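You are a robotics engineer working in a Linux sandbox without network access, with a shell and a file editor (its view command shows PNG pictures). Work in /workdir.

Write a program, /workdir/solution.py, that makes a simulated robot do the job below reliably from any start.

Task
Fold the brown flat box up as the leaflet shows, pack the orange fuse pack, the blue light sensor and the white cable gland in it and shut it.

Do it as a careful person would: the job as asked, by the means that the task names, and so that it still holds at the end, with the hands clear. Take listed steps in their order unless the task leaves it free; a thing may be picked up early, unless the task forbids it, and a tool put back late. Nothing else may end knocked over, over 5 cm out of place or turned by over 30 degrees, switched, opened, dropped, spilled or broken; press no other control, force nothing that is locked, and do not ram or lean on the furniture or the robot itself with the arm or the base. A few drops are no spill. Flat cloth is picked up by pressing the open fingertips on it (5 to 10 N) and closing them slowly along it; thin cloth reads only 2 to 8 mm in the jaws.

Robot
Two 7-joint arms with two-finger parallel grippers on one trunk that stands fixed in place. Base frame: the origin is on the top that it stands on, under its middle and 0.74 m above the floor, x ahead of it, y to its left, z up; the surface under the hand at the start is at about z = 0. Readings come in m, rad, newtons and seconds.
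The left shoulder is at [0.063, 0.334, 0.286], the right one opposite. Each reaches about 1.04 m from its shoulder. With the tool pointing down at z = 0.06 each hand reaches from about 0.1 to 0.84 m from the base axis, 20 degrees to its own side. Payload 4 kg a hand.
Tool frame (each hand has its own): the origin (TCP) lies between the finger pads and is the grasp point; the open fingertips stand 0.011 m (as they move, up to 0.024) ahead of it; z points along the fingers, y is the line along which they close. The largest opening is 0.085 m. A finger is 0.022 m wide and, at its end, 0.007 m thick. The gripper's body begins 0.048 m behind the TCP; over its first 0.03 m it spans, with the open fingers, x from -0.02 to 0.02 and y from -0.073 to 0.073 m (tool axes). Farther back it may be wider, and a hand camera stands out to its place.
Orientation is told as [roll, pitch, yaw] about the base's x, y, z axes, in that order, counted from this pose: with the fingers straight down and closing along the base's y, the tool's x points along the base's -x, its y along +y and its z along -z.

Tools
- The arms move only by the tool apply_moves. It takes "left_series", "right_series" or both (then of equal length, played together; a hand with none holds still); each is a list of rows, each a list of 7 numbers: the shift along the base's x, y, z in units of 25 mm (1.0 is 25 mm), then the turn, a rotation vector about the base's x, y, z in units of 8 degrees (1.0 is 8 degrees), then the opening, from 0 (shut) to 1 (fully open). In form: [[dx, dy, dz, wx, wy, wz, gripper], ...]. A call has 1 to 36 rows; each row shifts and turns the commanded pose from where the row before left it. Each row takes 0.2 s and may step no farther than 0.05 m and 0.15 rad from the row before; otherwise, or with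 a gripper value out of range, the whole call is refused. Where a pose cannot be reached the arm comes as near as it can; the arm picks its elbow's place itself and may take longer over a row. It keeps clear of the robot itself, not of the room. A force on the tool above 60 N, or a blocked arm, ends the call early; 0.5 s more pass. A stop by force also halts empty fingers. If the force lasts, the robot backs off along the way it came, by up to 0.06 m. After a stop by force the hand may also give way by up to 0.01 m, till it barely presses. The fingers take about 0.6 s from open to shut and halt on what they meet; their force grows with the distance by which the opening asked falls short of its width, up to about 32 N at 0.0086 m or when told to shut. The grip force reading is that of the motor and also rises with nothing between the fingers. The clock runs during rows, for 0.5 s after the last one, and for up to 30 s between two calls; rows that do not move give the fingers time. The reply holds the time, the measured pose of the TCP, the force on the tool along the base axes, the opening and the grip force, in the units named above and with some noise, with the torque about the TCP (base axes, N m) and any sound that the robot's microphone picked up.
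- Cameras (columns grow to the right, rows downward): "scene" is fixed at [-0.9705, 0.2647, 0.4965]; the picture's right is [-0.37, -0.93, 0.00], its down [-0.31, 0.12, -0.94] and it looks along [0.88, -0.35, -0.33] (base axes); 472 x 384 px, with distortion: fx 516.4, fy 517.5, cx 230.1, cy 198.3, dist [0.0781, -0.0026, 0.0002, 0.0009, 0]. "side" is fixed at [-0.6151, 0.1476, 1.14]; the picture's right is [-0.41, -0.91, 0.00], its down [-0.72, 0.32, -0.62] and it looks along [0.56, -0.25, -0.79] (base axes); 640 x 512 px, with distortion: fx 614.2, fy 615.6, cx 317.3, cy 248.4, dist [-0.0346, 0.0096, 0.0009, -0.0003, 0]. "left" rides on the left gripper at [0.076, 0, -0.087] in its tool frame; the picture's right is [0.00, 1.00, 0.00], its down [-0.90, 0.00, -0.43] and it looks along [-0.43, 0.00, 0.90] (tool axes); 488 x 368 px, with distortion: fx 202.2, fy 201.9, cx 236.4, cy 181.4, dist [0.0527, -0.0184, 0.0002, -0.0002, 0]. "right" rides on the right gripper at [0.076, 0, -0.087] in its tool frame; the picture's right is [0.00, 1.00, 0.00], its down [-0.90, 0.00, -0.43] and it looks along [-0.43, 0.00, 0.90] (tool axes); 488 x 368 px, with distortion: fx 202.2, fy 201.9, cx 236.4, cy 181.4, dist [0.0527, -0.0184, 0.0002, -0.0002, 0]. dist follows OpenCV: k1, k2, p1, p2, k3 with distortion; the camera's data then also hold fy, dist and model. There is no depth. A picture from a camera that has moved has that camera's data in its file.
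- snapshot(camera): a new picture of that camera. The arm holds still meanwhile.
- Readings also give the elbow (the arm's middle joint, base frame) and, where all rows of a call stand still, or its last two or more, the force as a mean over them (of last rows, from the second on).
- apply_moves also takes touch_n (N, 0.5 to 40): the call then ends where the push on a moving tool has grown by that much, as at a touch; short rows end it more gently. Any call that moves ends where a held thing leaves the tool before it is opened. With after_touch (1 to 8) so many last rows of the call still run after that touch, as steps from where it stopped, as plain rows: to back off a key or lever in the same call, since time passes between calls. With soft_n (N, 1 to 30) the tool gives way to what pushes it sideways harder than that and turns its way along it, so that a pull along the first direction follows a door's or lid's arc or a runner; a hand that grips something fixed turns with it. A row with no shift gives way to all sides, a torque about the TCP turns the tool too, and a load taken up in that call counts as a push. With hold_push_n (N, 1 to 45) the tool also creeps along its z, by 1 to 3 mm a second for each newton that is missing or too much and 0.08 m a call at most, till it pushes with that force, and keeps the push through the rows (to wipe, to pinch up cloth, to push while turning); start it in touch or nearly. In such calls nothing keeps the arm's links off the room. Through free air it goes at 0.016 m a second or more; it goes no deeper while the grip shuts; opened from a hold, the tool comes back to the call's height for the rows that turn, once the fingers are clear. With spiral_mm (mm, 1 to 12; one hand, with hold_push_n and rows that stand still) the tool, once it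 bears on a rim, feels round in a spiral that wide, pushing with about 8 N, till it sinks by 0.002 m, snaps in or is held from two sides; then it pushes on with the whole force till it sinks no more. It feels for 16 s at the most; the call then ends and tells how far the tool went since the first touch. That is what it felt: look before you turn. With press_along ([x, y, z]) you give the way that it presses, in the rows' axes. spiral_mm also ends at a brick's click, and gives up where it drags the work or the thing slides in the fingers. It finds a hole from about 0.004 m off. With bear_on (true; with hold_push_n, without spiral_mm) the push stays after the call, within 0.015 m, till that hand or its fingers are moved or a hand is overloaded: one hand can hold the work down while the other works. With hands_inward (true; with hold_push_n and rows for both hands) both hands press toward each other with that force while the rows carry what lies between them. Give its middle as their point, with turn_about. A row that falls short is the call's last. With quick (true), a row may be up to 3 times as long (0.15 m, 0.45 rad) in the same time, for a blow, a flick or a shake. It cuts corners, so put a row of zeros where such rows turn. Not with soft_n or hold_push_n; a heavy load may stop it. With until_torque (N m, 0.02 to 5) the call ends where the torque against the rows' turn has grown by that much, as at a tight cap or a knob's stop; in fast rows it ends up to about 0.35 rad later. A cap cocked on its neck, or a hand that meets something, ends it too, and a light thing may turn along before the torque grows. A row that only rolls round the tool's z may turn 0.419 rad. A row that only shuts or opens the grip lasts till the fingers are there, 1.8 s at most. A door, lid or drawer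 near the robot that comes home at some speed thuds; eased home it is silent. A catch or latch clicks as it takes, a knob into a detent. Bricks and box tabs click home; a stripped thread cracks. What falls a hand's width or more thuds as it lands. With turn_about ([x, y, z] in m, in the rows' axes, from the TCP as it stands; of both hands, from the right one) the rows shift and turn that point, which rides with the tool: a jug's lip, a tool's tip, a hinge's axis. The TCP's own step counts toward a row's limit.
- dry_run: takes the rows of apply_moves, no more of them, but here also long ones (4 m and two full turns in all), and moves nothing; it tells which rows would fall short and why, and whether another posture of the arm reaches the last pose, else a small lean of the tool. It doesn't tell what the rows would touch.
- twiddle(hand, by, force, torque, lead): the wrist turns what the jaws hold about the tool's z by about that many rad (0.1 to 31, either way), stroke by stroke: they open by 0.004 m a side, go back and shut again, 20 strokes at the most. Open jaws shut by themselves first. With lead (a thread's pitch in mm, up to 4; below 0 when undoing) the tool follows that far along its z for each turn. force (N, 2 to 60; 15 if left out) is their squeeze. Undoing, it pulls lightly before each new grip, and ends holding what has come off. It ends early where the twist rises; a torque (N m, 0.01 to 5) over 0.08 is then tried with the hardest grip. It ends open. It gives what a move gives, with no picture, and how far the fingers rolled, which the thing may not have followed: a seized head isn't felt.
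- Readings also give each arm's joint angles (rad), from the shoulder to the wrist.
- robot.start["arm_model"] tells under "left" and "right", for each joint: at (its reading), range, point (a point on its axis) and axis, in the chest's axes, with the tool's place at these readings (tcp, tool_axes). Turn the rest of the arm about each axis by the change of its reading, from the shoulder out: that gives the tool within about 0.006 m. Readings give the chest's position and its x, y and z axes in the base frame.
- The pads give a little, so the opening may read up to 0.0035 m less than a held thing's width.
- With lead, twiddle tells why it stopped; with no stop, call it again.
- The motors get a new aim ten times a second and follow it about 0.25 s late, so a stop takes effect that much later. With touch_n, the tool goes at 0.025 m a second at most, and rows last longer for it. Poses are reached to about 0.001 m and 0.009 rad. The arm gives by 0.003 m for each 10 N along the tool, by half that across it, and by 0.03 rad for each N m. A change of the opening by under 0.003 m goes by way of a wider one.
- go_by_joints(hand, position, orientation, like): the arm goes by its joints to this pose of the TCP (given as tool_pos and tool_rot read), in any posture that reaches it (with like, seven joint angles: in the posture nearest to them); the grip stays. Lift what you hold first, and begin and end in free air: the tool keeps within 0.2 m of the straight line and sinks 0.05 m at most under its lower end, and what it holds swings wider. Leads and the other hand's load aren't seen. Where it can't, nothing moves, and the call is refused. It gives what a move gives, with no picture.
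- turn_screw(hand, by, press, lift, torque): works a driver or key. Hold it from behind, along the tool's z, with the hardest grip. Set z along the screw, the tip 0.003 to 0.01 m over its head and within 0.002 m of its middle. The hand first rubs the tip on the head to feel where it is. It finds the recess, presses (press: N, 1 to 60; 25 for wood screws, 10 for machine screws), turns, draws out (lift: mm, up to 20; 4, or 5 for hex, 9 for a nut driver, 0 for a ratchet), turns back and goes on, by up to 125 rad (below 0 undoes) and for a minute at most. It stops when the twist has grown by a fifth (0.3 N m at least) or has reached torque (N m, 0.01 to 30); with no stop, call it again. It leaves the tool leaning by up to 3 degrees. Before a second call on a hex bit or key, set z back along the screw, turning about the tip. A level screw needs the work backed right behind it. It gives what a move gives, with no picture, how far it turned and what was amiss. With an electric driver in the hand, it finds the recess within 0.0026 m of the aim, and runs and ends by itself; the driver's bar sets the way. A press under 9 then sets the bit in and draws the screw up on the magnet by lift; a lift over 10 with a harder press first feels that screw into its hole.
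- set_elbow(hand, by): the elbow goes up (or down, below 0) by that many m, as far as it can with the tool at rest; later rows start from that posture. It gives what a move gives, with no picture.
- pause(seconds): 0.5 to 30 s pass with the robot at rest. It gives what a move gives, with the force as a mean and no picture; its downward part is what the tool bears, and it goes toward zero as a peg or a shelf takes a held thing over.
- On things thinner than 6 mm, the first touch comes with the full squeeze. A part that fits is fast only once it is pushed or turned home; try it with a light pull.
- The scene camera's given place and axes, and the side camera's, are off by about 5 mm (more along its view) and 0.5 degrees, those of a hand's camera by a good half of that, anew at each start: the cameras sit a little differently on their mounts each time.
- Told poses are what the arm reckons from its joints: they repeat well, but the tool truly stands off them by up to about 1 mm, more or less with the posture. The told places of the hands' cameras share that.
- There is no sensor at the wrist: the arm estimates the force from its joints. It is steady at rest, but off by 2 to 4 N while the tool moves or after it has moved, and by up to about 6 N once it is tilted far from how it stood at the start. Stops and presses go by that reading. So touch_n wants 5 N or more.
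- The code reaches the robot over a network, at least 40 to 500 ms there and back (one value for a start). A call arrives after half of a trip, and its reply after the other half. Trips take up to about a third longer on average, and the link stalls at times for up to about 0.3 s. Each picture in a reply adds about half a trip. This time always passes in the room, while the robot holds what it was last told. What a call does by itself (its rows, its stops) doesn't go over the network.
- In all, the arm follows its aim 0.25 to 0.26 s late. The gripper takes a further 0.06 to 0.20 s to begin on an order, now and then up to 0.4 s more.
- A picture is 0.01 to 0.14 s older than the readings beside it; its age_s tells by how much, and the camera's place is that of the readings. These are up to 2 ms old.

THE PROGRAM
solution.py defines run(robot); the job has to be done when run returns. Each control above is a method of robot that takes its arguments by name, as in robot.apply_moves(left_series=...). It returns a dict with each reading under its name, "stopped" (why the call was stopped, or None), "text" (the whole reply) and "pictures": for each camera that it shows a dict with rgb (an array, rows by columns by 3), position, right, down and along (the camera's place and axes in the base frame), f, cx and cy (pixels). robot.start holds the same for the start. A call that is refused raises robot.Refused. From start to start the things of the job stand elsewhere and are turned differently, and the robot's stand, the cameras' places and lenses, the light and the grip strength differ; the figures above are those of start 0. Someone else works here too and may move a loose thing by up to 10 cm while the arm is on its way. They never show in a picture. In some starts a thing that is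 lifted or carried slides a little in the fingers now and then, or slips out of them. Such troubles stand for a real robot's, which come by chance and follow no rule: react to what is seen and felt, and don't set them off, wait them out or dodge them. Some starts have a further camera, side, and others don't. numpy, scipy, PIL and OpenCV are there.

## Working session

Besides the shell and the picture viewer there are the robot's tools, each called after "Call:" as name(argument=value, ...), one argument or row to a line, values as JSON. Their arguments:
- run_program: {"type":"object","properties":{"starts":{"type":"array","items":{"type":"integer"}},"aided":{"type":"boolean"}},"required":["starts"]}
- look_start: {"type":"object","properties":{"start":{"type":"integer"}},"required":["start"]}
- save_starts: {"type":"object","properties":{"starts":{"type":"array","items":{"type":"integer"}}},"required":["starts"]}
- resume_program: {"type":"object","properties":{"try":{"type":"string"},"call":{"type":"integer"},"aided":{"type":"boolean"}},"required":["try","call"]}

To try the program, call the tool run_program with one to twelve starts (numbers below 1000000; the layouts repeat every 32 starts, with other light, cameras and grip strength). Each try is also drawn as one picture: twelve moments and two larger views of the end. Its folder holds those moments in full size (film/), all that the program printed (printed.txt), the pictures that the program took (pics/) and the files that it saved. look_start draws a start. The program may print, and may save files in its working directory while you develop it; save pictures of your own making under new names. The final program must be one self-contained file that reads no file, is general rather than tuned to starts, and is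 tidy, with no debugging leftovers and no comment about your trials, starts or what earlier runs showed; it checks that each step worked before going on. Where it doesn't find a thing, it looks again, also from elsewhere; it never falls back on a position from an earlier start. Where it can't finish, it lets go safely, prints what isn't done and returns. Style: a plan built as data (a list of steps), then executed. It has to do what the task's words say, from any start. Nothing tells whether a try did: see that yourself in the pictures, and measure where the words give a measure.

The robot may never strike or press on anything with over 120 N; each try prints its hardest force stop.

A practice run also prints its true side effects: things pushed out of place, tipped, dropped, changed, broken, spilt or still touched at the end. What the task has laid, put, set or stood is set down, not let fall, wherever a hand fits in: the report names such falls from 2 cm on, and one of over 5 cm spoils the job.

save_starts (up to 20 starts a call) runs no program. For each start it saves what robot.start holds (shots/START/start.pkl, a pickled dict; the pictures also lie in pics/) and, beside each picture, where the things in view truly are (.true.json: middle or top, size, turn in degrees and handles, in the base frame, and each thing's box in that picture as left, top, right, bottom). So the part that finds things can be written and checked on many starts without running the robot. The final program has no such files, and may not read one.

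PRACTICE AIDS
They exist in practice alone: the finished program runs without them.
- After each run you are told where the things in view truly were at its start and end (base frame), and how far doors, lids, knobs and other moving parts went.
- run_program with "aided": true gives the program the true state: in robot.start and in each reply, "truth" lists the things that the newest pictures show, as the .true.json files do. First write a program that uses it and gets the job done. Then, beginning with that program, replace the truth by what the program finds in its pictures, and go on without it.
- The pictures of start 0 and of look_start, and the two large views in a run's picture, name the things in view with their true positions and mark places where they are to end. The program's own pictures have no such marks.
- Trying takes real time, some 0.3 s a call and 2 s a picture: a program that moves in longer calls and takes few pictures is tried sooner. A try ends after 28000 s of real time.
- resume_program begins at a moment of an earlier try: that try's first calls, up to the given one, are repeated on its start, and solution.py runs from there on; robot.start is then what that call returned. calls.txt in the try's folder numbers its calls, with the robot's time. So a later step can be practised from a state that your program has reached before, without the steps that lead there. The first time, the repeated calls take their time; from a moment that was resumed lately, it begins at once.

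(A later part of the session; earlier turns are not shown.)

```bash
cd /workdir; cat devjob.py; cat solution.py; cat build; cat sheet
```

```text
import sys,os,time,pickle,glob,builtins,traceback,shutil
import main; from main import *
np.set_printoptions(precision=1,suppress=True,linewidth=250)
ST=np.array([[1,-1],[1,1]])/2**.5
def st(p): return np.r_[ST@p[:2],wrap(p[2])].round()
def pl(t): return np.array([1000*t['centre'][0],1000*t['centre'][1],t['yaw']])
def df(a,b): e=a-b; e[2]=wrap(e[2]); return e
ALIAS={'lid flap':'flap','left lid wing':'left wing','right lid wing':'right wing','':'box'}
SHORT={n:''.join(w[0] for w in n.split()) if ' ' in n else n for n in PANELS}
LOG=None
def log(*a):
    global LOG
    if LOG is None: LOG=open('log.txt','w')
    builtins.print(*a,file=LOG,flush=True)
class Tap:
    """passes calls on, logs them, keeps the truth"""
    def __init__(s,r):
        s.r=r; s.start=r.start; s.Refused=r.Refused; s.n=0; s.T={}; s.fresh=set(); s.job=None; s.was={}; s.note(r.start); s.clock=0
    def note(s,o):
        t=o.get('truth') or []
        if isinstance(t,dict): t=t.get('things',t)
        s.fresh=set()
        for x in t:
            n=x['name'].replace('brown flat box','').strip(); n=ALIAS.get(n,n); s.T[n]=x; s.fresh.add(n)
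    def angles(s): return {n:s.T[n]['now'] for n in PANELS if n in s.T and 'now' in s.T[n]}
    def __getattr__(s,name):
        def f(**k):
            s.n+=1
            try: o=getattr(s.r,name)(**k)
            except s.Refused as e: log(f'   #{s.n} {name} REFUSED',e); raise
            s.note(o); j=s.job; s.clock=o.get('clock',s.clock)
            line=f'   #{s.n} t{s.clock:.0f} {name[:5]} '+k.get('camera','')
            box=pl(s.T['box']) if 'box' in s.T else j.place if j.place is not None else ORIGIN
            if name!='snapshot':
                j.arms.readings=o
                for h in HANDS:
                    F=spin(-box[2])@j.arms.force(h)
                    if h+'_series' in k or k.get('hand')==h: line+=f" {h[0]}{to_local(box,tip_of(j.arms.pose(h)))} w{j.arms.pose(h).opening:.0f} F{F.round()}"
                    elif norm(F)>8: line+=f' ({h[0]}F{F.round()})'
                odd=[l for l in o['text'].split('\n') if not l.startswith(('left_','right_','chest','clock','stops so far')) and 'joints allow' not in l]
                if odd: line+=' !! '+' | '.join(odd)[:230]
            now=s.angles()
            if 'box' in s.T: now.update(X=box[0],Y=box[1],yaw=box[2],tilt=s.T['box']['tilt'])
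            for n,a in now.items():
                if abs(a-s.was.get(n,0))>1.5: line+=f' {SHORT.get(n,n)}={a:.0f}'; s.was[n]=a
            log(line); return o
        return f
ROOMS=pickle.load(open('/workdir/rooms.pkl','rb'))
class DevJob(Job):
    cheat=()
    def view(s,name,picture=None):
        n=0 if picture else s.robot.n+1
        picture=picture or s.robot.snapshot(camera=name)['pictures'][name]
        r=s.arms.readings
        s.record.append(dict(call=n,name=name,picture={k:v for k,v in picture.items() if k!='rgb'},readings={k:v for k,v in r.items() if k not in('pictures','truth','text')},
            carrying=s.arms.carrying,truth=dict(s.robot.T),fresh=s.robot.fresh,angles=dict(s.angles),place=s.place,step=s.step,why=sys._getframe(1).f_code.co_name+'<'+sys._getframe(2).f_code.co_name+'<'+sys._getframe(3).f_code.co_name+'<'+sys._getframe(4).f_code.co_name))
        pickle.dump(s.record,open('views.pkl','wb'))
        return super().view(name,picture)
    def note_furniture(s,views):
        super().note_furniture(views); R=ROOMS[s.layout]
        log('  leaflet err',None if s.room.leaflet is None else df(s.room.leaflet,R['leaflet']),'bench err',None if s.room.bench is None else df(s.room.bench,R['bench']))
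        if 'room' in s.cheat: s.room.leaflet,s.room.bench=R['leaflet'],R['bench']
    def note_parts(s,views):
        seen=super().note_parts(views); T=s.robot.T
        for n in PARTS:
            if n in T and n in s.robot.fresh:
                t=pl(T[n])
                if n=='blue light sensor': t=t+s.plug*spin(t[2])@X
                if n in seen: e=df(s.parts[n],t); e[2]=wrap(2*e[2])/2; log('  part',n,'err',e)
                if 'parts' in s.cheat:
                    b=s.parts.get(n,t); s.parts[n]=np.array([*t[:2],b[2]+wrap(2*(t[2]-b[2]))/2]); seen.add(n)
        return seen
    plug=0
    def survey(s):
        super().survey()
        if 'box' in s.robot.T: log('  survey err',df(s.place,pl(s.robot.T['box'])))
        log('  mounts',{n:c.mount for n,c in s.cameras.items()})
        if 'box' in s.cheat: s.place=pl(s.robot.T['box'])
        if 'parts' in s.cheat: s.parts={**ROOMS[s.layout]['parts'],**s.parts}
    def look(s,*hands):
        try: out=super().look(*hands)
        except Trouble as t:
            if 'box' not in s.cheat: raise
            log('  look failed',t); out=[]
        if 'box' in s.robot.T:
            t=pl(s.robot.T['box']); log('  look err',df(s.place,t))
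            if 'box' in s.cheat: s.place=t
        return out
    def check(s,folds):
        ok=super().check(folds)
        if s.robot.T:
            if s.cheat and 'side' in s.cameras: s.view('side')
            t=s.robot.angles(); log('  check',ok,{SHORT[n]:(round(float(s.angles[n])),t.get(n)) for n in folds})
            if 'box' in s.cheat:
                s.angles={n:t.get(n,a) for n,a in s.angles.items()}; ok=all(lo<=s.angles[n]<=hi for n,(lo,_,hi) in folds.items())
        else: log('  check',ok,{SHORT[n]:round(float(s.angles[n])) for n in folds})
        return ok
    def bring(s,c,*a):
        log(f'  bring ease {c.ease:.2f} box {st(s.place)}',[(t.hand[0],t.role.styles.index(t.style),round(float(t.cost),2),'z',(t.role.axes[t.role.styles.index(t.style),0,:,2]).round(2).tolist(),'x',(t.role.axes[t.role.styles.index(t.style),0,:,0]).round(1).tolist()) for t in c.trials])
        super().bring(c,*a)
def go(robot,cheat=('box','parts','room'),resume=None,steps=None):
    shutil.copy('/workdir/main.py','main_copy.py'); os.makedirs('st',exist_ok=True); t0=time.time()
    def say(*a): log('>>',*a); builtins.print(*a)
    main.print=say
    tap=Tap(robot); layout=int(os.getcwd().split('start')[-1].split('_')[0])%32
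    if resume:
        S=pickle.load(open(glob.glob(f'/workdir/runs/{resume[0]}*/st/{resume[1]}.pkl')[0],'rb'))
        job=DevJob.__new__(DevJob); job.__dict__.update(S['job']); job.robot=tap; tap.n=resume[1]; tap.T={**S['T'],**tap.T}
        job.arms=Arms.__new__(Arms); job.arms.__dict__.update(S['arms']); job.arms.robot=tap; k=S['k']
    else: job=DevJob(tap); k=0
    tap.job=job; job.cheat=cheat if tap.T else (); job.layout=layout; job.record=[]; job.step='survey'
    try:
        if not resume: job.survey()
        while k<(len(PLAN) if steps is None else steps):
            pickle.dump(dict(job={a:b for a,b in job.__dict__.items() if a not in('robot','arms','record')},arms={a:b for a,b in job.arms.__dict__.items() if a!='robot'},T=tap.T,k=k),open(f'st/{tap.n}.pkl','wb'))
            job.step=PLAN[k].name; log(f'== {k} {job.step} call {tap.n} t{tap.clock:.0f} wall {time.time()-t0:.0f}')
            if not carry_out(job,PLAN[k:]): say('GAVE UP at',job.step); break
            k+=1
    except Trouble as t: say('TROUBLE',t)
    except Exception: say('CRASH',traceback.format_exc())
    log(f'== end {k} call {tap.n} t{tap.clock:.0f} wall {time.time()-t0:.0f}')
import sys; sys.path.insert(0,'/workdir')
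from devjob import go
def run(robot): go(robot)
#!/bin/bash
cd /workdir; cat src/[0-9]*.py > main.py
#!/usr/bin/env python3
import sys,glob,cv2,numpy as np
# sheet [cols] [scale] [pattern] [run]
cols=int(sys.argv[1]); sc=float(sys.argv[2]); pat=sys.argv[3] if len(sys.argv)>3 else '*'
d=sys.argv[4] if len(sys.argv)>4 else sorted(glob.glob('/workdir/runs/*'))[-1]
if not d.startswith('/'): d=glob.glob(f'/workdir/runs/{d}*')[0]
fs=sorted(f for p in pat.split(',') for f in glob.glob(f'{d}/pics/{p}.png') if '/000_' not in f or p.startswith('000'))
ims=[]
for f in fs:
    im=cv2.imread(f); im=cv2.resize(im,(int(488*sc),int(368*sc)),interpolation=cv2.INTER_CUBIC)
    cv2.putText(im,f.split('/')[-1][:-4],(4,16),0,0.55,(0,255,255),1); ims.append(im)
while len(ims)%cols: ims.append(np.zeros_like(ims[0]))
cv2.imwrite('/workdir/pics/s.png',np.vstack([np.hstack(ims[i:i+cols]) for i in range(0,len(ims),cols)])); print(d,len(fs))
```

```bash
cd /workdir; ls runs/049*; grep -E "^(==|>>)|check|err" runs/049_start14/log.txt | cut -c1-170 | head -120
```

```text
runs/049_start1:
calls.txt
film
film.png
log.txt
main_copy.py
pics
printed.txt
solution.py
st
views.pkl

runs/049_start14:
calls.txt
film
film.png
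log.txt
main_copy.py
pics
printed.txt
solution.py
st
views.pkl

runs/049_start23:
calls.txt
film
film.png
log.txt
main_copy.py
pics
printed.txt
solution.py
st
views.pkl

runs/049_start4:
calls.txt
film
film.png
log.txt
main_copy.py
pics
printed.txt
solution.py
st
views.pkl
  leaflet err [0.5 4.  1.6] bench err [-0.1  0.4  0.1]
  leaflet err [1.6 0.  0.1] bench err [10.2 -8.7  0.1]
  survey err [ 1.1 -1.5 -0.1]
== 0 fold the sides up call 12 t28 wall 45
  look err [ 1.  -1.1 -0. ]
  look err [ 0.8 -0.8  0.4]
  check True {'ls': (80, 79.0), 'rs': (80, 78.5)}
== 1 turn the left back ear in call 35 t91 wall 179
  look err [-1.  -0.2  0.6]
  look err [ 0.2 -0.4  0.1]
  look err [ 3.  -0.3  0. ]
  look err [ 3.3 -0.6  0.1]
  check True {'lbe': (84, 86.5)}
== 2 turn the right back ear in call 67 t162 wall 306
  look err [ 1.4 -0.4  0.4]
  look err [ 0.1 -1.3  0.1]
  check True {'rbe': (84, 84.2)}
== 3 turn the left front ear in call 85 t195 wall 370
  look err [ 0.7 -0.9  0.3]
  look err [0.6 0.7 0.6]
  check True {'lfe': (84, 84.6)}
== 4 turn the right front ear in call 104 t231 wall 438
  look err [0.8 0.  0.3]
  look err [0.7 1.2 0. ]
  check True {'rfe': (84, 85.5)}
== 5 crease the front wall call 125 t270 wall 509
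  look err [-0.3  0.3 -0. ]
  look err [-0.2 -0.1 -0.1]
  check True {'fw': (19, 21.1), 'wt': (64, 60.4)}
== 6 roll the inner wall in and lock its tabs call 152 t337 wall 629
  look err [ 1.3  0.9 -0.4]
  look err [ 1.3  0.6 -0.3]
  check True {'fw': (90, 89.4), 'wt': (90, 90.1), 'iw': (90, 89.1)}
== 7 fold the lid's wings call 193 t404 wall 760
  look err [-1.6  0.2  0.1]
  look err [-1.7 -0.1  0.3]
  look err [ 0.7  0.1 -0.4]
  look err [ 1.9  0.  -0.1]
  check True {'lw': (96, 99.3), 'rw': (96, 98.3)}
== 8 fold the lid's flap call 253 t535 wall 989
  look err [1.3 1.7 0.4]
  look err [-0.5  1.1  0.3]
  check True {'flap': (63, 57.0)}
== 9 fold the back wall up call 279 t583 wall 1082
  look err [ 2.2 -3.7  0.3]
  look err [2.4 0.2 0.4]
  check True {'bw': (37, 36.8)}
== 10 pack the orange fuse pack call 294 t614 wall 1141
  look err [-0.3  1.2  0.1]
  look err [3.4 0.2 0.2]
  check True {}
== 11 pack the blue light sensor call 310 t639 wall 1183
  look err [-0.7  0.2  0.3]
  look err [2.5 0.1 0.3]
  check True {}
== 12 pack the white cable gland call 326 t663 wall 1224
  look err [-2.7 -0.2  0.2]
  look err [1.1 0.1 0.4]
  check True {}
== 13 shut the lid call 343 t690 wall 1268
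  look err [0.8 0.1 0.2]
  look err [ 2.8 -0.4  0.2]
  look err [ 0.4 -0.5  0.3]
  look err [-0.2 -0.3 -0.3]
  check True {'bw': (90, 87.7), 'lid': (92, 94.7), 'flap': (85, 85.0)}
== end 14 call 381 t773 wall 1419
```

```bash
cd /workdir; awk '/^== 5/,/^== 7/' runs/049_start1/log.txt | cut -c1-210 | head -90
```

```text
== 5 crease the front wall call 146 t287 wall 532
  bring ease 0.81 box [ 537. -123.   45.] [('l', 18, 0.15, 'z', [-0.23, -0.39, -0.89], 'x', [0.4, 0.8, -0.5]), ('r', 9, 0.25, 'z', [0.42, 0.0, -0.91], 'x', [0.0, -1.0, 0.0])]
   #147 t289 go_by  l[ 12.4  37.7 123.7] w0 F[ 0.  1. -1.]
   #148 t296 go_by  r[  -0.  -208.   117.7] w0 F[-1.  2. -2.]
   #149 t296 snaps left
   #150 t296 snaps right
  look err [-1.1  0.   0.1]
   #151 t297 apply  l[ 12.3  37.9 123.2] w0 F[-1.  1. -2.] r[   0.1 -207.9  117.8] w0 F[-1.  2. -3.]
   #152 t299 apply  l[11.9 38.1 22.2] w0 F[-1. -0. -1.]
   #153 t301 apply  l[12.2 37.9  7.6] w0 F[-1. -1.  1.]
   #154 t302 apply  l[12.3 37.9  7.4] w0 F[ 1.  5. 10.]
   #155 t303 apply  l[12.9 38.   7.2] w0 F[ 4.  8. 24.] Y=-470
   #156 t304 apply  l[12.9 38.   7.4] w0 F[-0. -0. 22.]
   #157 t305 apply  l[12.9 38.   7.3] w0 F[ 2.  3. 28.]
   #158 t306 apply  l[13.  38.   7.3] w0 F[-0.  0. 26.]
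   #159 t308 apply  (lF[-1.  1. 26.]) r[   2.3 -205.9    8.6] w0 F[-1. -1. -2.]
   #160 t310 apply  (lF[-0.  1. 26.]) r[   1.5 -199.     2.5] w0 F[-0. -8. -2.]
   #161 t311 apply  (lF[-1.  3. 26.]) r[  -0.  -199.     2.9] w0 F[ -3. -12.  -0.]
   #162 t312 apply  (lF[-1.  4. 27.]) r[  -0.2 -198.7    3.3] w0 F[ -3. -11.   0.]
   #163 t312 apply  (lF[-0.  5. 27.]) r[  -0.5 -198.8    4.4] w0 F[ -2. -15.   0.] X=291 Y=-468
   #164 t319 apply  (lF[ 0.  6. 27.]) r[   2.2 -139.8   81.5] w0 F[-3. -0. -2.] fw=5 wt=11
   #165 t324 pause  (lF[ 0.  6. 26.])
   #166 t326 apply  (lF[ 0.  5. 26.]) r[   2.2 -211.6   74.7] w0 F[-3.  1. -2.]
   #167 t328 apply  (lF[-0.  6. 27.]) r[   1.8 -198.5   12.5] w0 F[-1.  3. -2.]
   #168 t336 apply  (lF[-0.  6. 26.]) r[  2.2 -99.3  48.4] w0 F[-3.  5.  9.] fw=-0 wt=114 iw=11
   #169 t342 pause  (lF[-0.  5. 27.]) (rF[-3.  5.  8.])
   #170 t345 apply  (lF[-1.  5. 27.]) r[   2.6 -192.3  117.9] w0 F[-3.  0. -2.] fw=5 wt=66 iw=1
   #171 t347 apply  l[12.8 36.3 11.9] w0 F[-0.  1. -1.] Y=-466
   #172 t348 apply  l[ 13.4  36.5 122.5] w0 F[-0.  1. -1.]
   #173 t348 snaps left
   #174 t348 snaps right
  look err [-0.4 -0.6 -0.5]
   #175 t348 snaps side
  check True {'fw': (19, 4.8), 'wt': (64, 66.2)}
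>> crease the front wall: not yet as it should be
  bring ease 0.85 box [ 535. -124.   45.] [('l', 18, 0.15, 'z', [-0.23, -0.39, -0.89], 'x', [0.4, 0.8, -0.5]), ('r', 9, 0.21, 'z', [0.42, 0.0, -0.91], 'x', [0.0, -1.0, 0.0])]
   #176 t350 go_by  l[ 12.7  37.5 123.2] w0 F[-1.  1. -1.]
   #177 t351 go_by  r[  -0.3 -207.5  117.6] w0 F[-2.  1. -1.]
   #178 t351 snaps left
   #179 t351 snaps right
  look err [-0.8 -0.2 -0.5]
   #180 t352 apply  l[ 12.6  37.4 123.2] w0 F[-1.  1. -1.] r[  -0.3 -207.4  117.8] w0 F[-2.  1. -0.]
   #181 t355 apply  l[12.8 37.8 22.5] w0 F[-0.  1. -2.]
   #182 t356 apply  l[12.8 38.4  7.7] w0 F[-0.  1.  2.]
   #183 t357 apply  l[13.1 38.3  7.5] w0 F[ 2.  5. 10.] Y=-468
   #184 t359 apply  l[12.1 38.2  7.1] w0 F[ 4.  9. 23.]
   #185 t360 apply  l[12.8 38.8  7.2] w0 F[ 1.  2. 22.]
   #186 t360 apply  l[12.8 38.8  7.3] w0 F[ 1.  1. 24.]
   #187 t363 apply  (lF[ 1.  2. 24.]) r[   1.7 -205.1    9.2] w0 F[-1.  1. -2.]
   #188 t364 apply  (lF[ 1.  2. 23.]) r[   1.2 -191.5    1.8] w0 F[-2.  2.  0.]
   #189 t365 apply  (lF[ 1.  2. 23.]) r[   1.2 -187.6    1.3] w0 F[-1.  1.  2.]
   #190 t366 apply  (lF[ 1.  2. 23.]) r[   1.5 -182.6    1.7] w0 F[-0.  1. -0.]
   #191 t367 apply  (lF[ 1.  2. 23.]) r[   1.3 -181.7    1.4] w0 F[-0. -1. -1.]
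   #192 t374 apply  (lF[ 0.  1. 24.]) r[   1.  -135.6   81. ] w0 F[-1.  1. -1.]
   #193 t379 pause  (lF[ 0.  2. 24.])
   #194 t381 apply  (lF[ 0.  1. 24.]) r[   1.3 -208.7   74.6] w0 F[-1.  0. -1.]
   #195 t383 apply  (lF[ 0.  1. 24.]) r[   1.8 -194.3   12.7] w0 F[-1.  2. -2.]
   #196 t391 apply  (lF[-0.  1. 24.]) r[  1.7 -98.3  45.5] w0 F[-1.  2. -1.] fw=7
   #197 t396 pause  (lF[-1.  1. 24.])
   #198 t400 apply  (lF[-1.  0. 24.]) r[   1.3 -188.6  118.1] w0 F[-2. -0. -1.]
   #199 t401 apply  l[12.4 37.9 11.5] w0 F[-1.  2. -1.] Y=-466
   #200 t403 apply  l[ 12.6  38.3 123.4] w0 F[ 0.  1. -2.]
   #201 t403 snaps left
   #202 t403 snaps right
  look err [-0.6  0.4 -0.4]
   #203 t403 snaps side
  check True {'fw': (19, 6.8), 'wt': (64, 66.1)}
== 6 roll the inner wall in and lock its tabs call 203 t403 wall 743
  bring ease 0.99 box [ 535. -124.   45.] [('l', 12, 0.17, 'z', [-0.39, -0.23, -0.89], 'x', [0.8, 0.4, -0.5]), ('r', 5, 0.04, 'z', [0.0, 0.57, -0.82], 'x', [-1.0, 0.0, 0.0])]
   #204 t408 go_by  l[ -67.1 -125.1  310.4] w0 F[ 0. -1. -1.]
   #205 t412 go_by  l[ 21.5  32.  123.1] w0 F[ 1. -0. -0.]
   #206 t418 go_by  r[   0.5 -127.7  128.5] w0 F[-2.  5. -0.]
   #207 t419 apply  r[   0.5 -135.3  139.3] w85 F[-1.  2. -0.]
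   #208 t419 snaps left
   #209 t419 snaps right
  look err [ 1.1  0.3 -0.4]
   #210 t420 apply  l[ 21.2  32.1 123.1] w0 F[-2. -0. -2.] r[   0.5 -135.3  139.2] w85 F[-0.  1.  0.]
   #211 t423 apply  l[21.5 32.3 22.2] w0 F[-1. -0. -1.]
   #212 t424 apply  l[21.5 31.9  7.5] w0 F[-1. -0.  1.]
   #213 t425 apply  l[22.  32.1  7.2] w0 F[ 2.  3. 11.]
   #214 t427 apply  l[20.9 32.3  7.2] w0 F[ 3.  8. 23.]
   #215 t428 apply  l[20.9 32.2  7.4] w0 F[ 2.  4. 25.]
   #216 t428 apply  l[20.8 32.2  7.4] w0 F[ 0.  1. 24.]
   #217 t430 apply  (lF[-0.  1. 24.]) r[   0.3 -133.2   54.7] w85 F[-1.  1. -1.]
   #218 t435 apply  (lF[ 1.  1. 24.]) r[  0.5 -52.9  70. ] w85 F[-4. -3. -2.] fw=83 wt=61 lfe=98 rfe=95
   #219 t437 apply  (lF[ 1.  1. 24.]) r[  0.5 -60.5  63.8] w50 F[ 1. -1.  3.] fw=94 wt=55 lfe=111 rfe=110
   #220 t438 apply  (lF[ 1.  1. 24.]) r[  1.3 -58.1  55.3] w49 F[-2. -0.  1.] wt=65 iw=3 ls=78 lfe=117 rs=79 rfe=115
   #221 t439 apply  (lF[ 1.  1. 24.]) r[  0.9 -57.9  52.8] w48 F[-1. -1. 14.] wt=66 iw=11 ls=81 lfe=119 rs=82 rfe=119
   #222 t440 apply  r[  1.  -59.1  53.1] w44 F[-0.  1.  5.] !! stopped in row 2 (right hand): the held thing left the tool; the commanded pose is now the measured one
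   #223 t442 apply  l[21.4 32.4  7.1] w0 F[ 1.  4. 26.] r[  1.  -58.3  49.3] w47 F[-3.  2. 30.] wt=57 iw=32 ls=84 rs=84
```

```bash
cd /workdir; for s in 14 23 4; do echo START $s; awk '/^== 5/,/^== 6/' runs/049_start$s/log.txt | grep -v "go_by\|snaps" | cut -c1-160 | tail -19; done
```

```text
START 14
   #134 t292 apply  l[25.4 24.5  5.1] w0 F[ 5.  3. 14.]
   #135 t294 apply  l[25.1 24.3  5. ] w0 F[ 7.  6. 27.]
   #136 t295 apply  l[25.2 24.3  5.1] w0 F[ 1.  2. 25.]
   #137 t295 apply  l[25.1 24.4  5.1] w0 F[ 3.  2. 29.]
   #138 t298 apply  (lF[ 3.  2. 29.]) r[   1.5 -206.9    8.7] w0 F[-1. -1.  2.]
   #139 t300 apply  (lF[ 3.  2. 29.]) r[   0.6 -199.2    2.2] w0 F[ 2. -7.  2.]
   #140 t301 apply  (lF[ 3.  3. 29.]) r[  -0.9 -199.5    3.8] w0 F[ -1. -15.   1.] X=328
   #141 t308 apply  (lF[ 4.  3. 29.]) r[   0.4 -143.3   82.3] w0 F[-1. -4.  3.] fw=30 wt=43 iw=13
   #142 t312 pause  (lF[ 3.  3. 29.])
   #143 t315 apply  (lF[ 3.  3. 29.]) r[   1.4 -212.5   74.7] w0 F[-0.  1.  1.] fw=12 wt=21 iw=0
   #144 t317 apply  (lF[ 3.  3. 29.]) r[   1.4 -199.6   12.1] w0 F[-0.  0.  2.]
   #145 t325 apply  (lF[ 3.  3. 28.]) r[   1.9 -107.1   49.9] w0 F[ 1. -7. 12.] fw=39 wt=105 iw=7 ls=80 lfe=93 rs=80 rfe=93
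   #146 t330 pause  (lF[ 3.  3. 29.]) (rF[ 2. -6. 11.])
   #147 t334 apply  (lF[ 3.  3. 29.]) r[   1.6 -192.2  117.8] w0 F[-0. -1.  1.] fw=21 wt=60 iw=2 lfe=85 rfe=86
   #148 t336 apply  l[25.9 22.9 10.9] w0 F[1. 1. 1.]
   #149 t337 apply  l[ 25.6  23.1 121.4] w0 F[ 1.  1. -0.]
  look err [-0.2 -0.1 -0.1]
  check True {'fw': (19, 21.1), 'wt': (64, 60.4)}
== 6 roll the inner wall in and lock its tabs call 152 t337 wall 629
START 23
   #184 t423 apply  l[22.4 31.8  5.8] w0 F[-0. -1.  5.]
   #185 t424 apply  l[21.6 31.4  5.3] w0 F[ 2.  4. 15.]
   #186 t426 apply  l[21.5 31.2  5.3] w0 F[ 2.  6. 25.]
   #187 t427 apply  l[22.3 31.9  5.3] w0 F[-0.  2. 26.]
   #188 t430 apply  (lF[-0.  3. 27.]) r[   0.4 -206.7    5.9] w0 F[-0. -0. -0.]
   #189 t431 apply  (lF[ 0.  2. 28.]) r[   0.4 -199.3   -0.2] w0 F[ 0. -9.  1.]
   #190 t432 apply  (lF[-0.  2. 28.]) r[  -0.4 -200.    -0.1] w0 F[  0. -13.  -1.]
   #191 t440 apply  (lF[ 1.  3. 28.]) r[  -0.5 -141.5   78.8] w0 F[ 0. -5.  2.] fw=26 wt=50 iw=14
   #192 t444 pause  (lF[ 1.  3. 28.])
   #193 t447 apply  (lF[ 1.  3. 28.]) r[  -0.9 -212.3   72.1] w0 F[ 1. -1. -0.] fw=10 wt=26 iw=0
   #194 t449 apply  (lF[-0.  3. 28.]) r[  -0.  -198.9    9.5] w0 F[ 0. -2. -0.]
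   #195 t457 apply  (lF[-1.  3. 27.]) r[   0.2 -104.7   44.8] w0 F[ 0. -5.  2.] fw=27 wt=116 iw=9 ls=78 lfe=97 rfe=97
   #196 t463 pause  (lF[-0.  3. 27.])
   #197 t467 apply  (lF[ 0.  3. 28.]) r[  -0.1 -193.3  115.9] w0 F[ 0. -1. -1.] fw=15 wt=67 iw=2 lfe=86 rfe=87
   #198 t468 apply  l[21.6 32.2  9.7] w0 F[0. 0. 0.]
   #199 t470 apply  l[ 21.6  32.2 121.7] w0 F[-0. -1.  0.]
  look err [ 0.2  0.8 -0.1]
  check True {'fw': (19, 15.1), 'wt': (64, 67.3)}
== 6 roll the inner wall in and lock its tabs call 202 t470 wall 815
START 4
   #117 t257 apply  l[24.7 25.3  5.2] w0 F[ 1. -0.  2.]
   #118 t258 apply  l[24.  25.9  4.8] w0 F[ 4.  2. 13.]
   #119 t260 apply  l[24.5 25.7  4.6] w0 F[ 9.  5. 26.]
   #120 t261 apply  l[24.5 25.8  4.8] w0 F[ 1.  1. 23.]
   #121 t262 apply  l[24.5 25.8  4.7] w0 F[ 4.  1. 29.]
   #122 t264 apply  (lF[ 4.  1. 30.]) r[   0.9 -206.7    9. ] w0 F[1. 2. 0.]
   #123 t266 apply  (lF[ 4.  2. 29.]) r[   0.6 -198.9    1.9] w0 F[  3. -10.   0.]
   #124 t273 apply  (lF[ 4.  2. 29.]) r[  -0.3 -141.9   81.5] w0 F[-0. -4. -1.] fw=28 wt=47 iw=14
   #125 t278 pause  (lF[ 4.  2. 29.])
   #126 t280 apply  (lF[ 4.  3. 29.]) r[   0.7 -211.5   74.4] w0 F[ 0.  2. -0.] fw=10 wt=24 iw=0
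   #127 t283 apply  (lF[ 3.  2. 29.]) r[   1.2 -198.8   12.6] w0 F[1. 2. 0.]
   #128 t291 apply  (lF[ 3.  2. 29.]) r[   0.3 -104.1   47.3] w0 F[ 2. -2.  4.] fw=30 wt=114 iw=9 ls=83 lfe=101 rs=73 rfe=99
   #129 t296 pause  (lF[ 3.  2. 29.])
   #130 t300 apply  (lF[ 3.  2. 29.]) r[   1.3 -191.7  117.4] w0 F[1. 1. 0.] fw=17 wt=66 iw=2 ls=80 lfe=84 rfe=86
   #131 t302 apply  l[24.4 25.2 10.7] w0 F[-1.  0. -2.] Y=-403
   #132 t304 apply  l[ 24.4  24.9 121.8] w0 F[-0.  1. -2.]
  look err [-0.8  0.9  0.2]
  check True {'fw': (19, 16.5), 'wt': (64, 65.9)}
== 6 roll the inner wall in and lock its tabs call 135 t304 wall 545
```

```bash
cd /workdir; for s in 14 4; do echo START $s; awk '/^== 6/,/^== 7/' runs/049_start$s/log.txt | grep -v "go_by\|snaps" | cut -c1-220 | head -75; done
```

```text
START 14
== 6 roll the inner wall in and lock its tabs call 152 t337 wall 629
  bring ease 1.00 box [511. -47.  70.] [('l', 12, 0.17, 'z', [-0.39, -0.23, -0.89], 'x', [0.8, 0.4, -0.5]), ('r', 5, 0.04, 'z', [0.0, 0.57, -0.82], 'x', [-1.0, 0.0, 0.0])]
   #155 t349 apply  r[  -0.2 -135.4  139.2] w85 F[-3. -2.  0.]
  look err [ 1.3  0.9 -0.4]
   #158 t350 apply  l[ 21.9  32.5 122.9] w0 F[-1.  0.  1.] r[  -0.2 -135.4  139.2] w85 F[-3. -2.  0.]
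   #159 t353 apply  l[21.7 33.  21.5] w0 F[1. 1. 1.]
   #160 t354 apply  l[21.2 32.2  7.8] w0 F[2. 0. 3.]
   #161 t356 apply  l[20.8 31.8  7.5] w0 F[ 5.  4. 14.]
   #162 t357 apply  l[21.2 31.6  7.3] w0 F[ 7.  6. 26.]
   #163 t358 apply  l[21.3 31.5  7.4] w0 F[ 3.  3. 27.]
   #164 t360 apply  (lF[ 3.  4. 27.]) r[   1.3 -134.2   54.5] w85 F[-1. -3.  1.]
   #165 t365 apply  (lF[ 4.  4. 28.]) r[  1.3 -52.1  69.6] w85 F[-1. -5. -1.] fw=84 wt=58 lfe=92 rfe=92
   #166 t366 apply  (lF[ 3.  4. 28.]) r[  2.5 -60.3  63.9] w51 F[-2. -6.  1.] fw=93 wt=54 lfe=108 rfe=108
   #167 t368 apply  (lF[ 3.  4. 28.]) r[  2.8 -58.8  55.5] w48 F[-0. -8.  1.] wt=65 iw=5 ls=82 lfe=110 rs=82 rfe=110
   #168 t370 apply  (lF[ 4.  4. 28.]) r[  2.9 -58.4  51.9] w48 F[-2. -7. 13.] iw=14 ls=83 rs=83
   #169 t371 apply  (lF[ 3.  4. 28.]) r[  2.9 -60.2  45.4] w45 F[-1. -6. 18.] fw=91 wt=74 iw=21 ls=88 lfe=111 rs=88 rfe=111
   #170 t373 apply  r[  2.1 -65.   33.5] w39 F[-1. -2.  2.] !! stopped in row 2 (right hand): the held thing left the tool; the commanded pose is now the measured one fw=88 wt=86 iw=34 lfe=90 rfe=90 X=326
   #171 t375 apply  l[21.5 31.1  8. ] w0 F[1. 0. 2.] r[  0.1 -65.4  29.2] w39 F[-2. -1.  4.] !! stopped in row 5 (right hand): the held thing left the tool; the commanded pose is now the measured one wt=93
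   #172 t377 apply  l[22.  31.3  7.4] w0 F[ 6.  5. 28.] r[  1.6 -63.6  28.3] w39 F[-2. -6.  3.] fw=90 wt=91 lfe=92 rfe=92
   #173 t378 apply  r[  1.5 -67.1  23.1] w35 F[-3. -2.  4.] !! stopped in row 2 (right hand): the held thing left the tool; the commanded pose is now the measured one wt=97 iw=39 ls=90 rs=90
   #174 t380 apply  l[22.1 32.1  7.1] w0 F[ 8.  6. 32.] r[  0.9 -66.6  20.7] w32 F[-2. -6.  4.] iw=43 lfe=90 rfe=90 X=328
   #175 t381 apply  (lF[ 6.  5. 32.]) r[  0.8 -65.4   7.1] w35 F[-2. -3.  4.] iw=51
   #176 t383 apply  (lF[ 5.  5. 31.]) r[  0.6 -69.1   6.7] w27 F[-1. -5.  2.] iw=61
   #177 t384 apply  (lF[ 5.  5. 31.]) r[  0.7 -71.6   7.2] w23 F[-2. -3.  5.] wt=88 iw=75
   #178 t386 apply  (lF[ 6.  5. 32.]) r[  0.4 -75.1   7.6] w16 F[-1. -5.  5.] wt=74 iw=98 ls=88 rs=88
   #179 t387 apply  (lF[ 5.  4. 31.]) r[  1.5 -78.3   7.5] w9 F[-2.  0.  6.] wt=72 iw=108 Y=-397
   #180 t390 pause  (lF[ 5.  4. 31.]) wt=74
   #181 t391 apply  (lF[ 5.  4. 30.]) r[  1.4 -78.6   6.3] w28 F[-1. -2.  1.] wt=79 iw=100
   #182 t393 apply  (lF[ 5.  4. 30.]) r[  1.9 -78.5  71.5] w28 F[-1.  0.  2.]
   #183 t394 apply  (lF[ 5.  4. 31.]) r[  1.9 -78.6  71.4] w0 F[-2. -1.  2.] !! heard: click, click
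   #184 t396 apply  (lF[ 5.  3. 30.]) r[  1.4 -78.5  54.3] w0 F[-1.  0. 13.]
   #185 t396 apply  (lF[ 5.  4. 30.]) r[  1.4 -78.3  53.6] w0 F[-4.  4. 30.] wt=84 iw=95
   #186 t397 apply  (lF[ 5.  3. 30.]) r[  1.4 -78.3  53.3] w0 F[-3.  3. 31.] wt=88 iw=92
   #187 t399 pause  (lF[ 4.  3. 30.]) (rF[-3.  4. 31.]) wt=90 iw=89
   #188 t401 apply  (lF[ 4.  3. 31.]) r[  1.4 -78.8 115.3] w0 F[-0. -3.  1.]
   #189 t402 apply  l[21.3 32.8 10.2] w0 F[ 0. -0. -0.]
   #190 t404 apply  l[ 21.8  33.  121.8] w0 F[ 0.  0. -1.]
  look err [ 1.3  0.6 -0.3]
  check True {'fw': (90, 89.4), 'wt': (90, 90.1), 'iw': (90, 89.1)}
== 7 fold the lid's wings call 193 t404 wall 760
START 4
== 6 roll the inner wall in and lock its tabs call 135 t304 wall 545
  bring ease 0.92 box [490. -80.  76.] [('l', 4, 0.12, 'z', [-0.45, 0.0, -0.89], 'x', [0.9, 0.0, -0.5]), ('r', 7, 0.1, 'z', [0.17, 0.56, -0.81], 'x', [-1.0, 0.1, -0.1])]
   #138 t315 apply  r[   0.2 -135.6  141.4] w85 F[-0.  1. -1.]
  look err [ 0.8 -0.9  0.2]
   #141 t317 apply  l[ 25.1  25.2 123. ] w0 F[ 2.  0. -2.] r[   0.2 -135.6  141.5] w85 F[-0.  1. -2.]
   #142 t320 apply  l[25.3 24.8 22.5] w0 F[ 1.  2. -0.]
   #143 t321 apply  l[25.  25.2  7.4] w0 F[2. 1. 2.]
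   #144 t322 apply  l[25.1 24.8  7.1] w0 F[ 6.  3. 13.]
   #145 t324 apply  l[25.  24.8  7.1] w0 F[ 5.  6. 24.]
   #146 t325 apply  l[24.9 24.7  7. ] w0 F[ 4.  4. 26.]
   #147 t326 apply  l[24.9 24.7  7.1] w0 F[ 1.  2. 25.]
   #148 t328 apply  (lF[ 1.  2. 25.]) r[   1.3 -134.9   56.8] w85 F[ 0.  2. -1.]
   #149 t333 apply  (lF[ 1.  2. 25.]) r[  1.3 -52.8  71.5] w85 F[ 3. -4. -1.] fw=84 wt=61 lfe=92 rfe=98
   #150 t334 apply  (lF[ 1.  4. 24.]) r[  1.6 -63.4  67.6] w60 F[ 1. -4.  3.] fw=86 wt=55 iw=-0 X=289 yaw=75
   #151 t336 apply  (lF[ 1.  4. 24.]) r[  1.7 -61.9  61.6] w59 F[ 2. -4.  8.] fw=84 wt=69 iw=3 lfe=94 rs=76 rfe=103
   #152 t337 apply  (lF[ 1.  4. 24.]) r[  1.7 -61.9  56.8] w58 F[ 3. -4. 15.] fw=82 wt=77 iw=6 ls=84 rs=80 rfe=106
   #153 t338 apply  (lF[ 1.  4. 24.]) r[  1.5 -63.2  47.3] w57 F[ 2. -5. 11.] fw=78 wt=91 iw=9 ls=89 lfe=92 rs=88
   #154 t339 apply  (lF[ 1.  4. 25.]) r[  1.7 -63.   41. ] w55 F[ 2. -2. 18.] wt=89 iw=20 rs=92 rfe=105
   #155 t341 apply  (lF[ 1.  4. 24.]) r[  1.5 -61.6  33.2] w54 F[-1.  7. 21.] wt=82 iw=30 lfe=90
   #156 t342 apply  (lF[ 1.  3. 24.]) r[  0.9 -62.6  17.1] w51 F[ 1.  3. 17.] fw=84 wt=40 iw=80 ls=85
   #157 t343 apply  (lF[ 1.  2. 24.]) r[  1.1 -62.3  16.3] w50 F[-0.  9. 13.] wt=38 iw=84
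   #158 t344 apply  (lF[-0.  1. 24.]) r[  2.1 -62.   15.7] w49 F[-2. 14. 14.] Y=-405
   #159 t345 apply  (lF[-1.  1. 23.]) r[  2.1 -61.4  15.1] w48 F[-0. 15. 12.] wt=35 iw=87 X=293
   #160 t346 apply  (lF[-1. -2. 22.]) r[  2.1 -62.4  14.4] w48 F[ 1. 18. 12.] wt=31 iw=92 rfe=102 X=295
   #161 t349 pause  (lF[-1. -3. 22.]) (rF[ 1. 16.  9.]) yaw=77
   #162 t350 apply  (lF[-1. -3. 22.]) r[  1.1 -62.3  13.4] w47 F[ 2. 14.  9.] iw=94
   #163 t352 apply  (lF[ 3. -3. 40.]) r[  1.6 -57.   67.3] w50 F[  1.   8. -19.] fw=70 wt=24 iw=89 bw=17 lfe=87 rs=85 rfe=87 X=301 Y=-408 tilt=16
   #164 t353 apply  (lF[ 3. -3. 40.]) r[  1.5 -57.1  67.4] w50 F[  1.   9. -19.]
   #165 t355 apply  (lF[-1. -5. 33.]) r[  2.1 -61.9  53.8] w49 F[  1.   4. -11.] wt=21 iw=97 bw=12 ls=88 rs=88 tilt=12
   #166 t356 apply  (lF[-2. -6. 31.]) r[  1.9 -63.9  46.5] w49 F[  1.   3. -10.] fw=72 iw=99 bw=10 X=303 tilt=9
   #167 t357 apply  (lF[-5. -9. 28.]) r[  1.8 -66.   40.3] w48 F[ 0.  4. -9.] wt=19 iw=102 bw=7 ls=89 lfe=88 rs=89 rfe=88 tilt=7
   #168 t358 apply  (lF[ -6. -10.  26.]) r[  1.9 -67.3  34.5] w48 F[ 2.  5. -7.] fw=74 wt=16 iw=106 bw=5 tilt=5
   #169 t359 apply  (lF[ -5. -11.  23.]) r[  1.5 -68.5  28.8] w48 F[ 2.  8. -6.] wt=13 iw=109 bw=3 tilt=3
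   #170 t360 apply  (lF[ -5. -12.  21.]) r[  2.6 -70.   23.5] w48 F[ 3.  6. -4.] fw=76 lfe=90 rfe=90 tilt=1
   #171 t362 apply  (lF[ -5. -11.  21.]) r[  2.  -70.4  20.6] w48 F[ 0. 10.  3.]
   #172 t362 apply  (lF[ -5. -11.  21.]) r[  2.1 -70.4  20.5] w48 F[ 3. 10.  8.]
   #173 t364 pause  (lF[ -5. -10.  22.]) (rF[ 3. 10.  7.])
   #174 t367 apply  r[  0.7 -64.7 114. ] w29 F[ 2. -0.  0.] !! stopped in row 8 (left hand): the force on the tool passed its limit at 60 N (the readings are from after the stop); the commanded pose is now the measured o
>> roll the inner wall in and lock its tabs: stopped in row 8 (left hand): the force on the tool passed its limit at 60 N (the readings are from after the stop); the commanded pose is now the measured one
   #175 t370 apply  l[ 22.6  27.9 125.8] w0 F[ 1.  1. -1.]
  bring ease 0.92 box [490. -80.  76.] [('l', 4, 0.11, 'z', [-0.45, 0.0, -0.89], 'x', [0.9, 0.0, -0.5]), ('r', 7, 0.09, 'z', [0.17, 0.56, -0.81], 'x', [-1.0, 0.1, -0.1])]
   #178 t377 apply  r[   1.1 -123.2  141.3] w85 F[ 2.  1. -1.]
  look err [-14.7   3.3   1.3]
   #181 t379 apply  l[ 25.   24.8 123. ] w0 F[-0. -0. -1.] r[  -0.  -135.2  141.3] w85 F[ 2. -0. -0.]
   #182 t381 apply  l[25.3 25.3 21.7] w0 F[-1.  1. -0.]
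   #183 t383 apply  l[26.1 25.3  7.3] w0 F[0. 1. 2.]
   #184 t384 apply  l[25.2 25.4  7.2] w0 F[ 4.  3. 11.]
   #185 t386 apply  l[25.9 25.5  7. ] w0 F[ 6.  6. 26.]
   #186 t387 apply  l[25.8 25.4  7.1] w0 F[-1.  1. 23.]
   #187 t388 apply  l[25.8 25.4  7. ] w0 F[ 2.  2. 28.]
   #188 t390 apply  (lF[ 1.  2. 28.]) r[   2.2 -133.1   56. ] w85 F[ 1.  1. -2.]
   #189 t395 apply  (lF[ 1.  2. 27.]) r[  1.7 -50.8  71.8] w85 F[ 2. -2. -3.] fw=86 wt=35 iw=58 lfe=89 rfe=105
   #190 t396 apply  (lF[ 1.  2. 27.]) r[  0.8 -61.3  65.3] w51 F[ 1. -3. -3.] fw=93 wt=32 lfe=106 rs=80 rfe=109
   #191 t398 apply  (lF[-1.  2. 27.]) r[  1.7 -58.3  57.1] w51 F[ 2. -4.  0.] lfe=104 rfe=105
   #192 t399 apply  (lF[-1.  1. 27.]) r[  1.9 -58.9  50. ] w48 F[ 3. -6.  2.] wt=29 iw=63 lfe=97 rfe=97
   #193 t401 apply  r[  1.7 -62.3  42.9] w45 F[ 2. -1.  1.] !! stopped in row 2 (right hand): the held thing left the tool; the commanded pose is now the measured one fw=87 wt=32 iw=79 lfe=89 rs=82 rfe=89 X=298
   #194 t403 apply  l[25.2 23.   6.8] w0 F[ 3.  4. 29.] r[  1.3 -62.3  40.9] w45 F[ 1. -2.  4.] wt=35
   #195 t404 apply  (lF[ 3.  4. 29.]) r[  1.2 -63.8  34. ] w39 F[ 1. -2.  9.] fw=89 wt=32 iw=92 ls=83 lfe=91 rfe=91
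   #196 t406 apply  (lF[ 3.  4. 29.]) r[  1.3 -67.   27.4] w33 F[ 0. -0. 16.] wt=37 iw=101 rs=84
   #197 t408 apply  (lF[ 2.  4. 29.]) r[  2.3 -65.2   9.4] w37 F[ 3.  2. -0.] wt=49 iw=95 ls=86
   #198 t409 apply  (lF[ 2.  4. 29.]) r[  3.1 -68.8   7.5] w29 F[ 3.  4. -0.] iw=105 rs=86
   #199 t411 apply  (lF[ 2.  4. 28.]) r[  2.9 -73.9   7.9] w19 F[ 0.  3. -1.] wt=56 iw=111
   #200 t412 apply  (lF[ 2.  3. 28.]) r[  2.8 -77.5   8.6] w10 F[-0.  0. -0.] wt=68 ls=88 rs=88
   #201 t413 apply  (lF[ 2.  3. 28.]) r[  2.8 -78.    8.7] w9 F[-1.  6.  0.]
   #202 t416 pause  (lF[ 1.  3. 28.])
   #203 t417 apply  (lF[ 2.  3. 29.]) r[  2.9 -78.8   8.6] w29 F[ 0.  2. -0.] iw=101
   #204 t419 apply  (lF[ 2.  2. 30.]) r[  2.6 -79.8  74.4] w28 F[ 1.  0. -1.] fw=52 wt=44 iw=65 ls=81 lfe=84 rs=80 rfe=84
   #205 t420 apply  (lF[ 2.  2. 29.]) r[  2.4 -79.9  74.1] w0 F[ 1.  1. -1.]
   #206 t422 apply  (lF[ 1.  2. 29.]) r[  2.5 -83.8  61.9] w0 F[ 3. -1. 23.] fw=47 iw=67 rs=81 rfe=79
   #207 t423 apply  (lF[ 1.  2. 29.]) r[  2.3 -83.4  60.2] w0 F[ 2.  1. 27.] iw=69 rs=83
   #208 t424 apply  (lF[ 1.  2. 29.]) r[  2.3 -83.6  59.7] w0 F[ 2.  1. 30.] rfe=81
   #209 t426 pause  (lF[ 1.  2. 29.]) (rF[ 2. -0. 28.]) iw=71 ls=83
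   #210 t427 apply  (lF[ 1.  3. 30.]) r[  2.4 -79.7 117.2] w0 F[ 0.  0. -0.] fw=50 iw=66 ls=80 rs=78 rfe=86
   #211 t430 apply  l[24.8 23.5 11.9] w0 F[ 0. -1. -0.] X=300
   #212 t432 apply  l[ 24.2  23.2 121.7] w0 F[ 1.  1. -1.]
```

```bash
cd /workdir; for s in 14 23 4 1; do echo START $s; grep -E "^(==|>>)|check" runs/049_start$s/log.txt | grep -v "^== [1-4] " | cut -c1-130 | awk '/^==/{printf "\n%s", $0; next}{printf " | %s",$0}' | sed -e 's/ wall [0-9]*//' | cut -c1-330; echo; done; grep -c "left the tool" runs/049_start*/log.txt
```

```text
START 14

== 0 fold the sides up call 12 t28 |   check True {'ls': (80, 79.0), 'rs': (80, 78.5)} |   check True {'lbe': (84, 86.5)} |   check True {'rbe': (84, 84.2)} |   check True {'lfe': (84, 84.6)} |   check True {'rfe': (84, 85.5)}
== 5 crease the frontcall 125 t270 wall 509 |   check True {'fw': (19, 21.1), 'wt': (64, 60.4)}
== 6 roll the innerin and lock its tabs call 152 t337 wall 629 |   check True {'fw': (90, 89.4), 'wt': (90, 90.1), 'iw': (90, 89.1)}
== 7 fold the lid's wings call 193 t404 |   check True {'lw': (96, 99.3), 'rw': (96, 98.3)}
== 8 fold the lid's flap call 253 t535 |   check True {'flap': (63, 57.0)}
== 9 fold the backup call 279 t583 wall 1082 |   check True {'bw': (37, 36.8)}
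== 10 pack the orange fuse pack call 294 t614 |   check True {}
== 11 pack the blue light sensor call 310 t639 |   check True {}
== 12 pack the white cable gland call 326 t663 |   check True {}
== 13 shut the lid call 343 t690 |   check True {'bw': (90, 87.7), 'lid': (92, 94.7), 'flap': (85, 85.0)}
== end 14 call 381 t773

START 23

== 0 fold the sides up call 12 t31 | >> fold the sides up: stopped in row 8 (right hand): the held thing left the tool; the commanded pose is now the measured one |   check True {'ls': (80, 78.3), 'rs': (80, 79.2)} |   check True {'lbe': (84, 81.2)} |   check True {'rbe': (84, 85.1)} |   check True {'lfe': (84, 85.6)} |   check 
== 5 crease the frontcall 153 t358 wall 616 |   check True {'fw': (19, 15.1), 'wt': (64, 67.3)}
== 6 roll the innerin and lock its tabs call 202 t470 wall 815 |   check True {'fw': (90, 89.4), 'wt': (90, 90.7), 'iw': (90, 88.5)}
== 7 fold the lid's wings call 242 t542 |   check True {'lw': (96, 100.0), 'rw': (96, 99.5)}
== 8 fold the lid's flap call 276 t625 |   check True {'flap': (63, 56.9)}
== 9 fold the backup call 301 t677 wall 1208 |   check True {'bw': (37, 37.4)}
== 10 pack the orange fuse pack call 316 t711 |   check True {}
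== 11 pack the blue light sensor call 332 t738 |   check True {}
== 12 pack the white cable gland call 349 t768 |   check True {}
== 13 shut the lid call 365 t795 |   check True {'bw': (90, 88.0), 'lid': (92, 94.5), 'flap': (85, 85.2)}
== end 14 call 403 t882

START 4

== 0 fold the sides up call 14 t30 |   check True {'ls': (80, 80.1), 'rs': (80, 78.0)} |   check True {'lbe': (84, 88.0)} |   check True {'rbe': (84, 85.2)} |   check True {'lfe': (84, 84.4)} |   check True {'rfe': (84, 86.2)}
== 5 crease the frontcall 110 t242 wall 435 |   check True {'fw': (19, 16.5), 'wt': (64, 65.9)}
== 6 roll the innerin and lock its tabs call 135 t304 wall 545 | >> roll the inner wall in and lock its tabs: stopped in row 8 (left hand): the force on the tool passed its limit at 60 N (the rea |   check True {'fw': (90, 49.7), 'wt': (90, 44.3), 'iw': (90, 65.5)} | >> roll the inner wall in and lock its tabs: not yet as it sho
== 7 fold the lid's wings call 292 t556 | >> fold the lid's wings: stopped in row 1 (right hand): the held thing left the tool; the commanded pose is now the measured one | >> fold the lid's wings: stopped in row 8 (right hand): the held thing left the tool; the commanded pose is now the measured one |   check True {'lw': (96, 9
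== 8 fold the lid's flap call 361 t730 |   check True {'flap': (63, 63.8)}
== 9 fold the backup call 385 t779 wall 1367 |   check True {'bw': (37, 36.1)}
== 10 pack the orange fuse pack call 400 t810 | >> pack the orange fuse pack: stopped in row 16 (right hand): the held thing left the tool; the commanded pose is now the measured |   check True {}
== 11 pack the blue light sensor call 426 t860 |   check True {}
== 12 pack the white cable gland call 442 t887 |   check True {}
== 13 shut the lid call 458 t915 |   check True {'bw': (90, 67.2), 'lid': (92, 54.1), 'flap': (85, 67.9)} | >> shut the lid: not yet as it should be |   check True {'bw': (90, 87.5), 'lid': (92, 91.9), 'flap': (85, 87.7)}
== end 14 call 516 t1040

START 1

== 0 fold the sides up call 13 t31 |   check True {'ls': (80, 76.6), 'rs': (80, 78.5)} |   check True {'lbe': (84, 81.6)} |   check True {'rbe': (84, 84.5)} |   check True {'lfe': (84, 90.2)} |   check True {'rfe': (84, 85.0)}
== 5 crease the frontcall 146 t287 wall 532 |   check True {'fw': (19, 4.8), 'wt': (64, 66.2)} | >> crease the front wall: not yet as it should be |   check True {'fw': (19, 6.8), 'wt': (64, 66.1)}
== 6 roll the innerin and lock its tabs call 203 t403 wall 743 | >> roll the inner wall in and lock its tabs: the inner wall jams | >> roll the inner wall in and lock its tabs: the inner wall jams | >> roll the inner wall in and lock its tabs: the inner wall jams | >> roll the inner wall in and lock its tabs: the inner wall jams
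== end 6 call 297 t568

runs/049_start1/log.txt:1
runs/049_start14/log.txt:5
runs/049_start23/log.txt:5
runs/049_start4/log.txt:9
```

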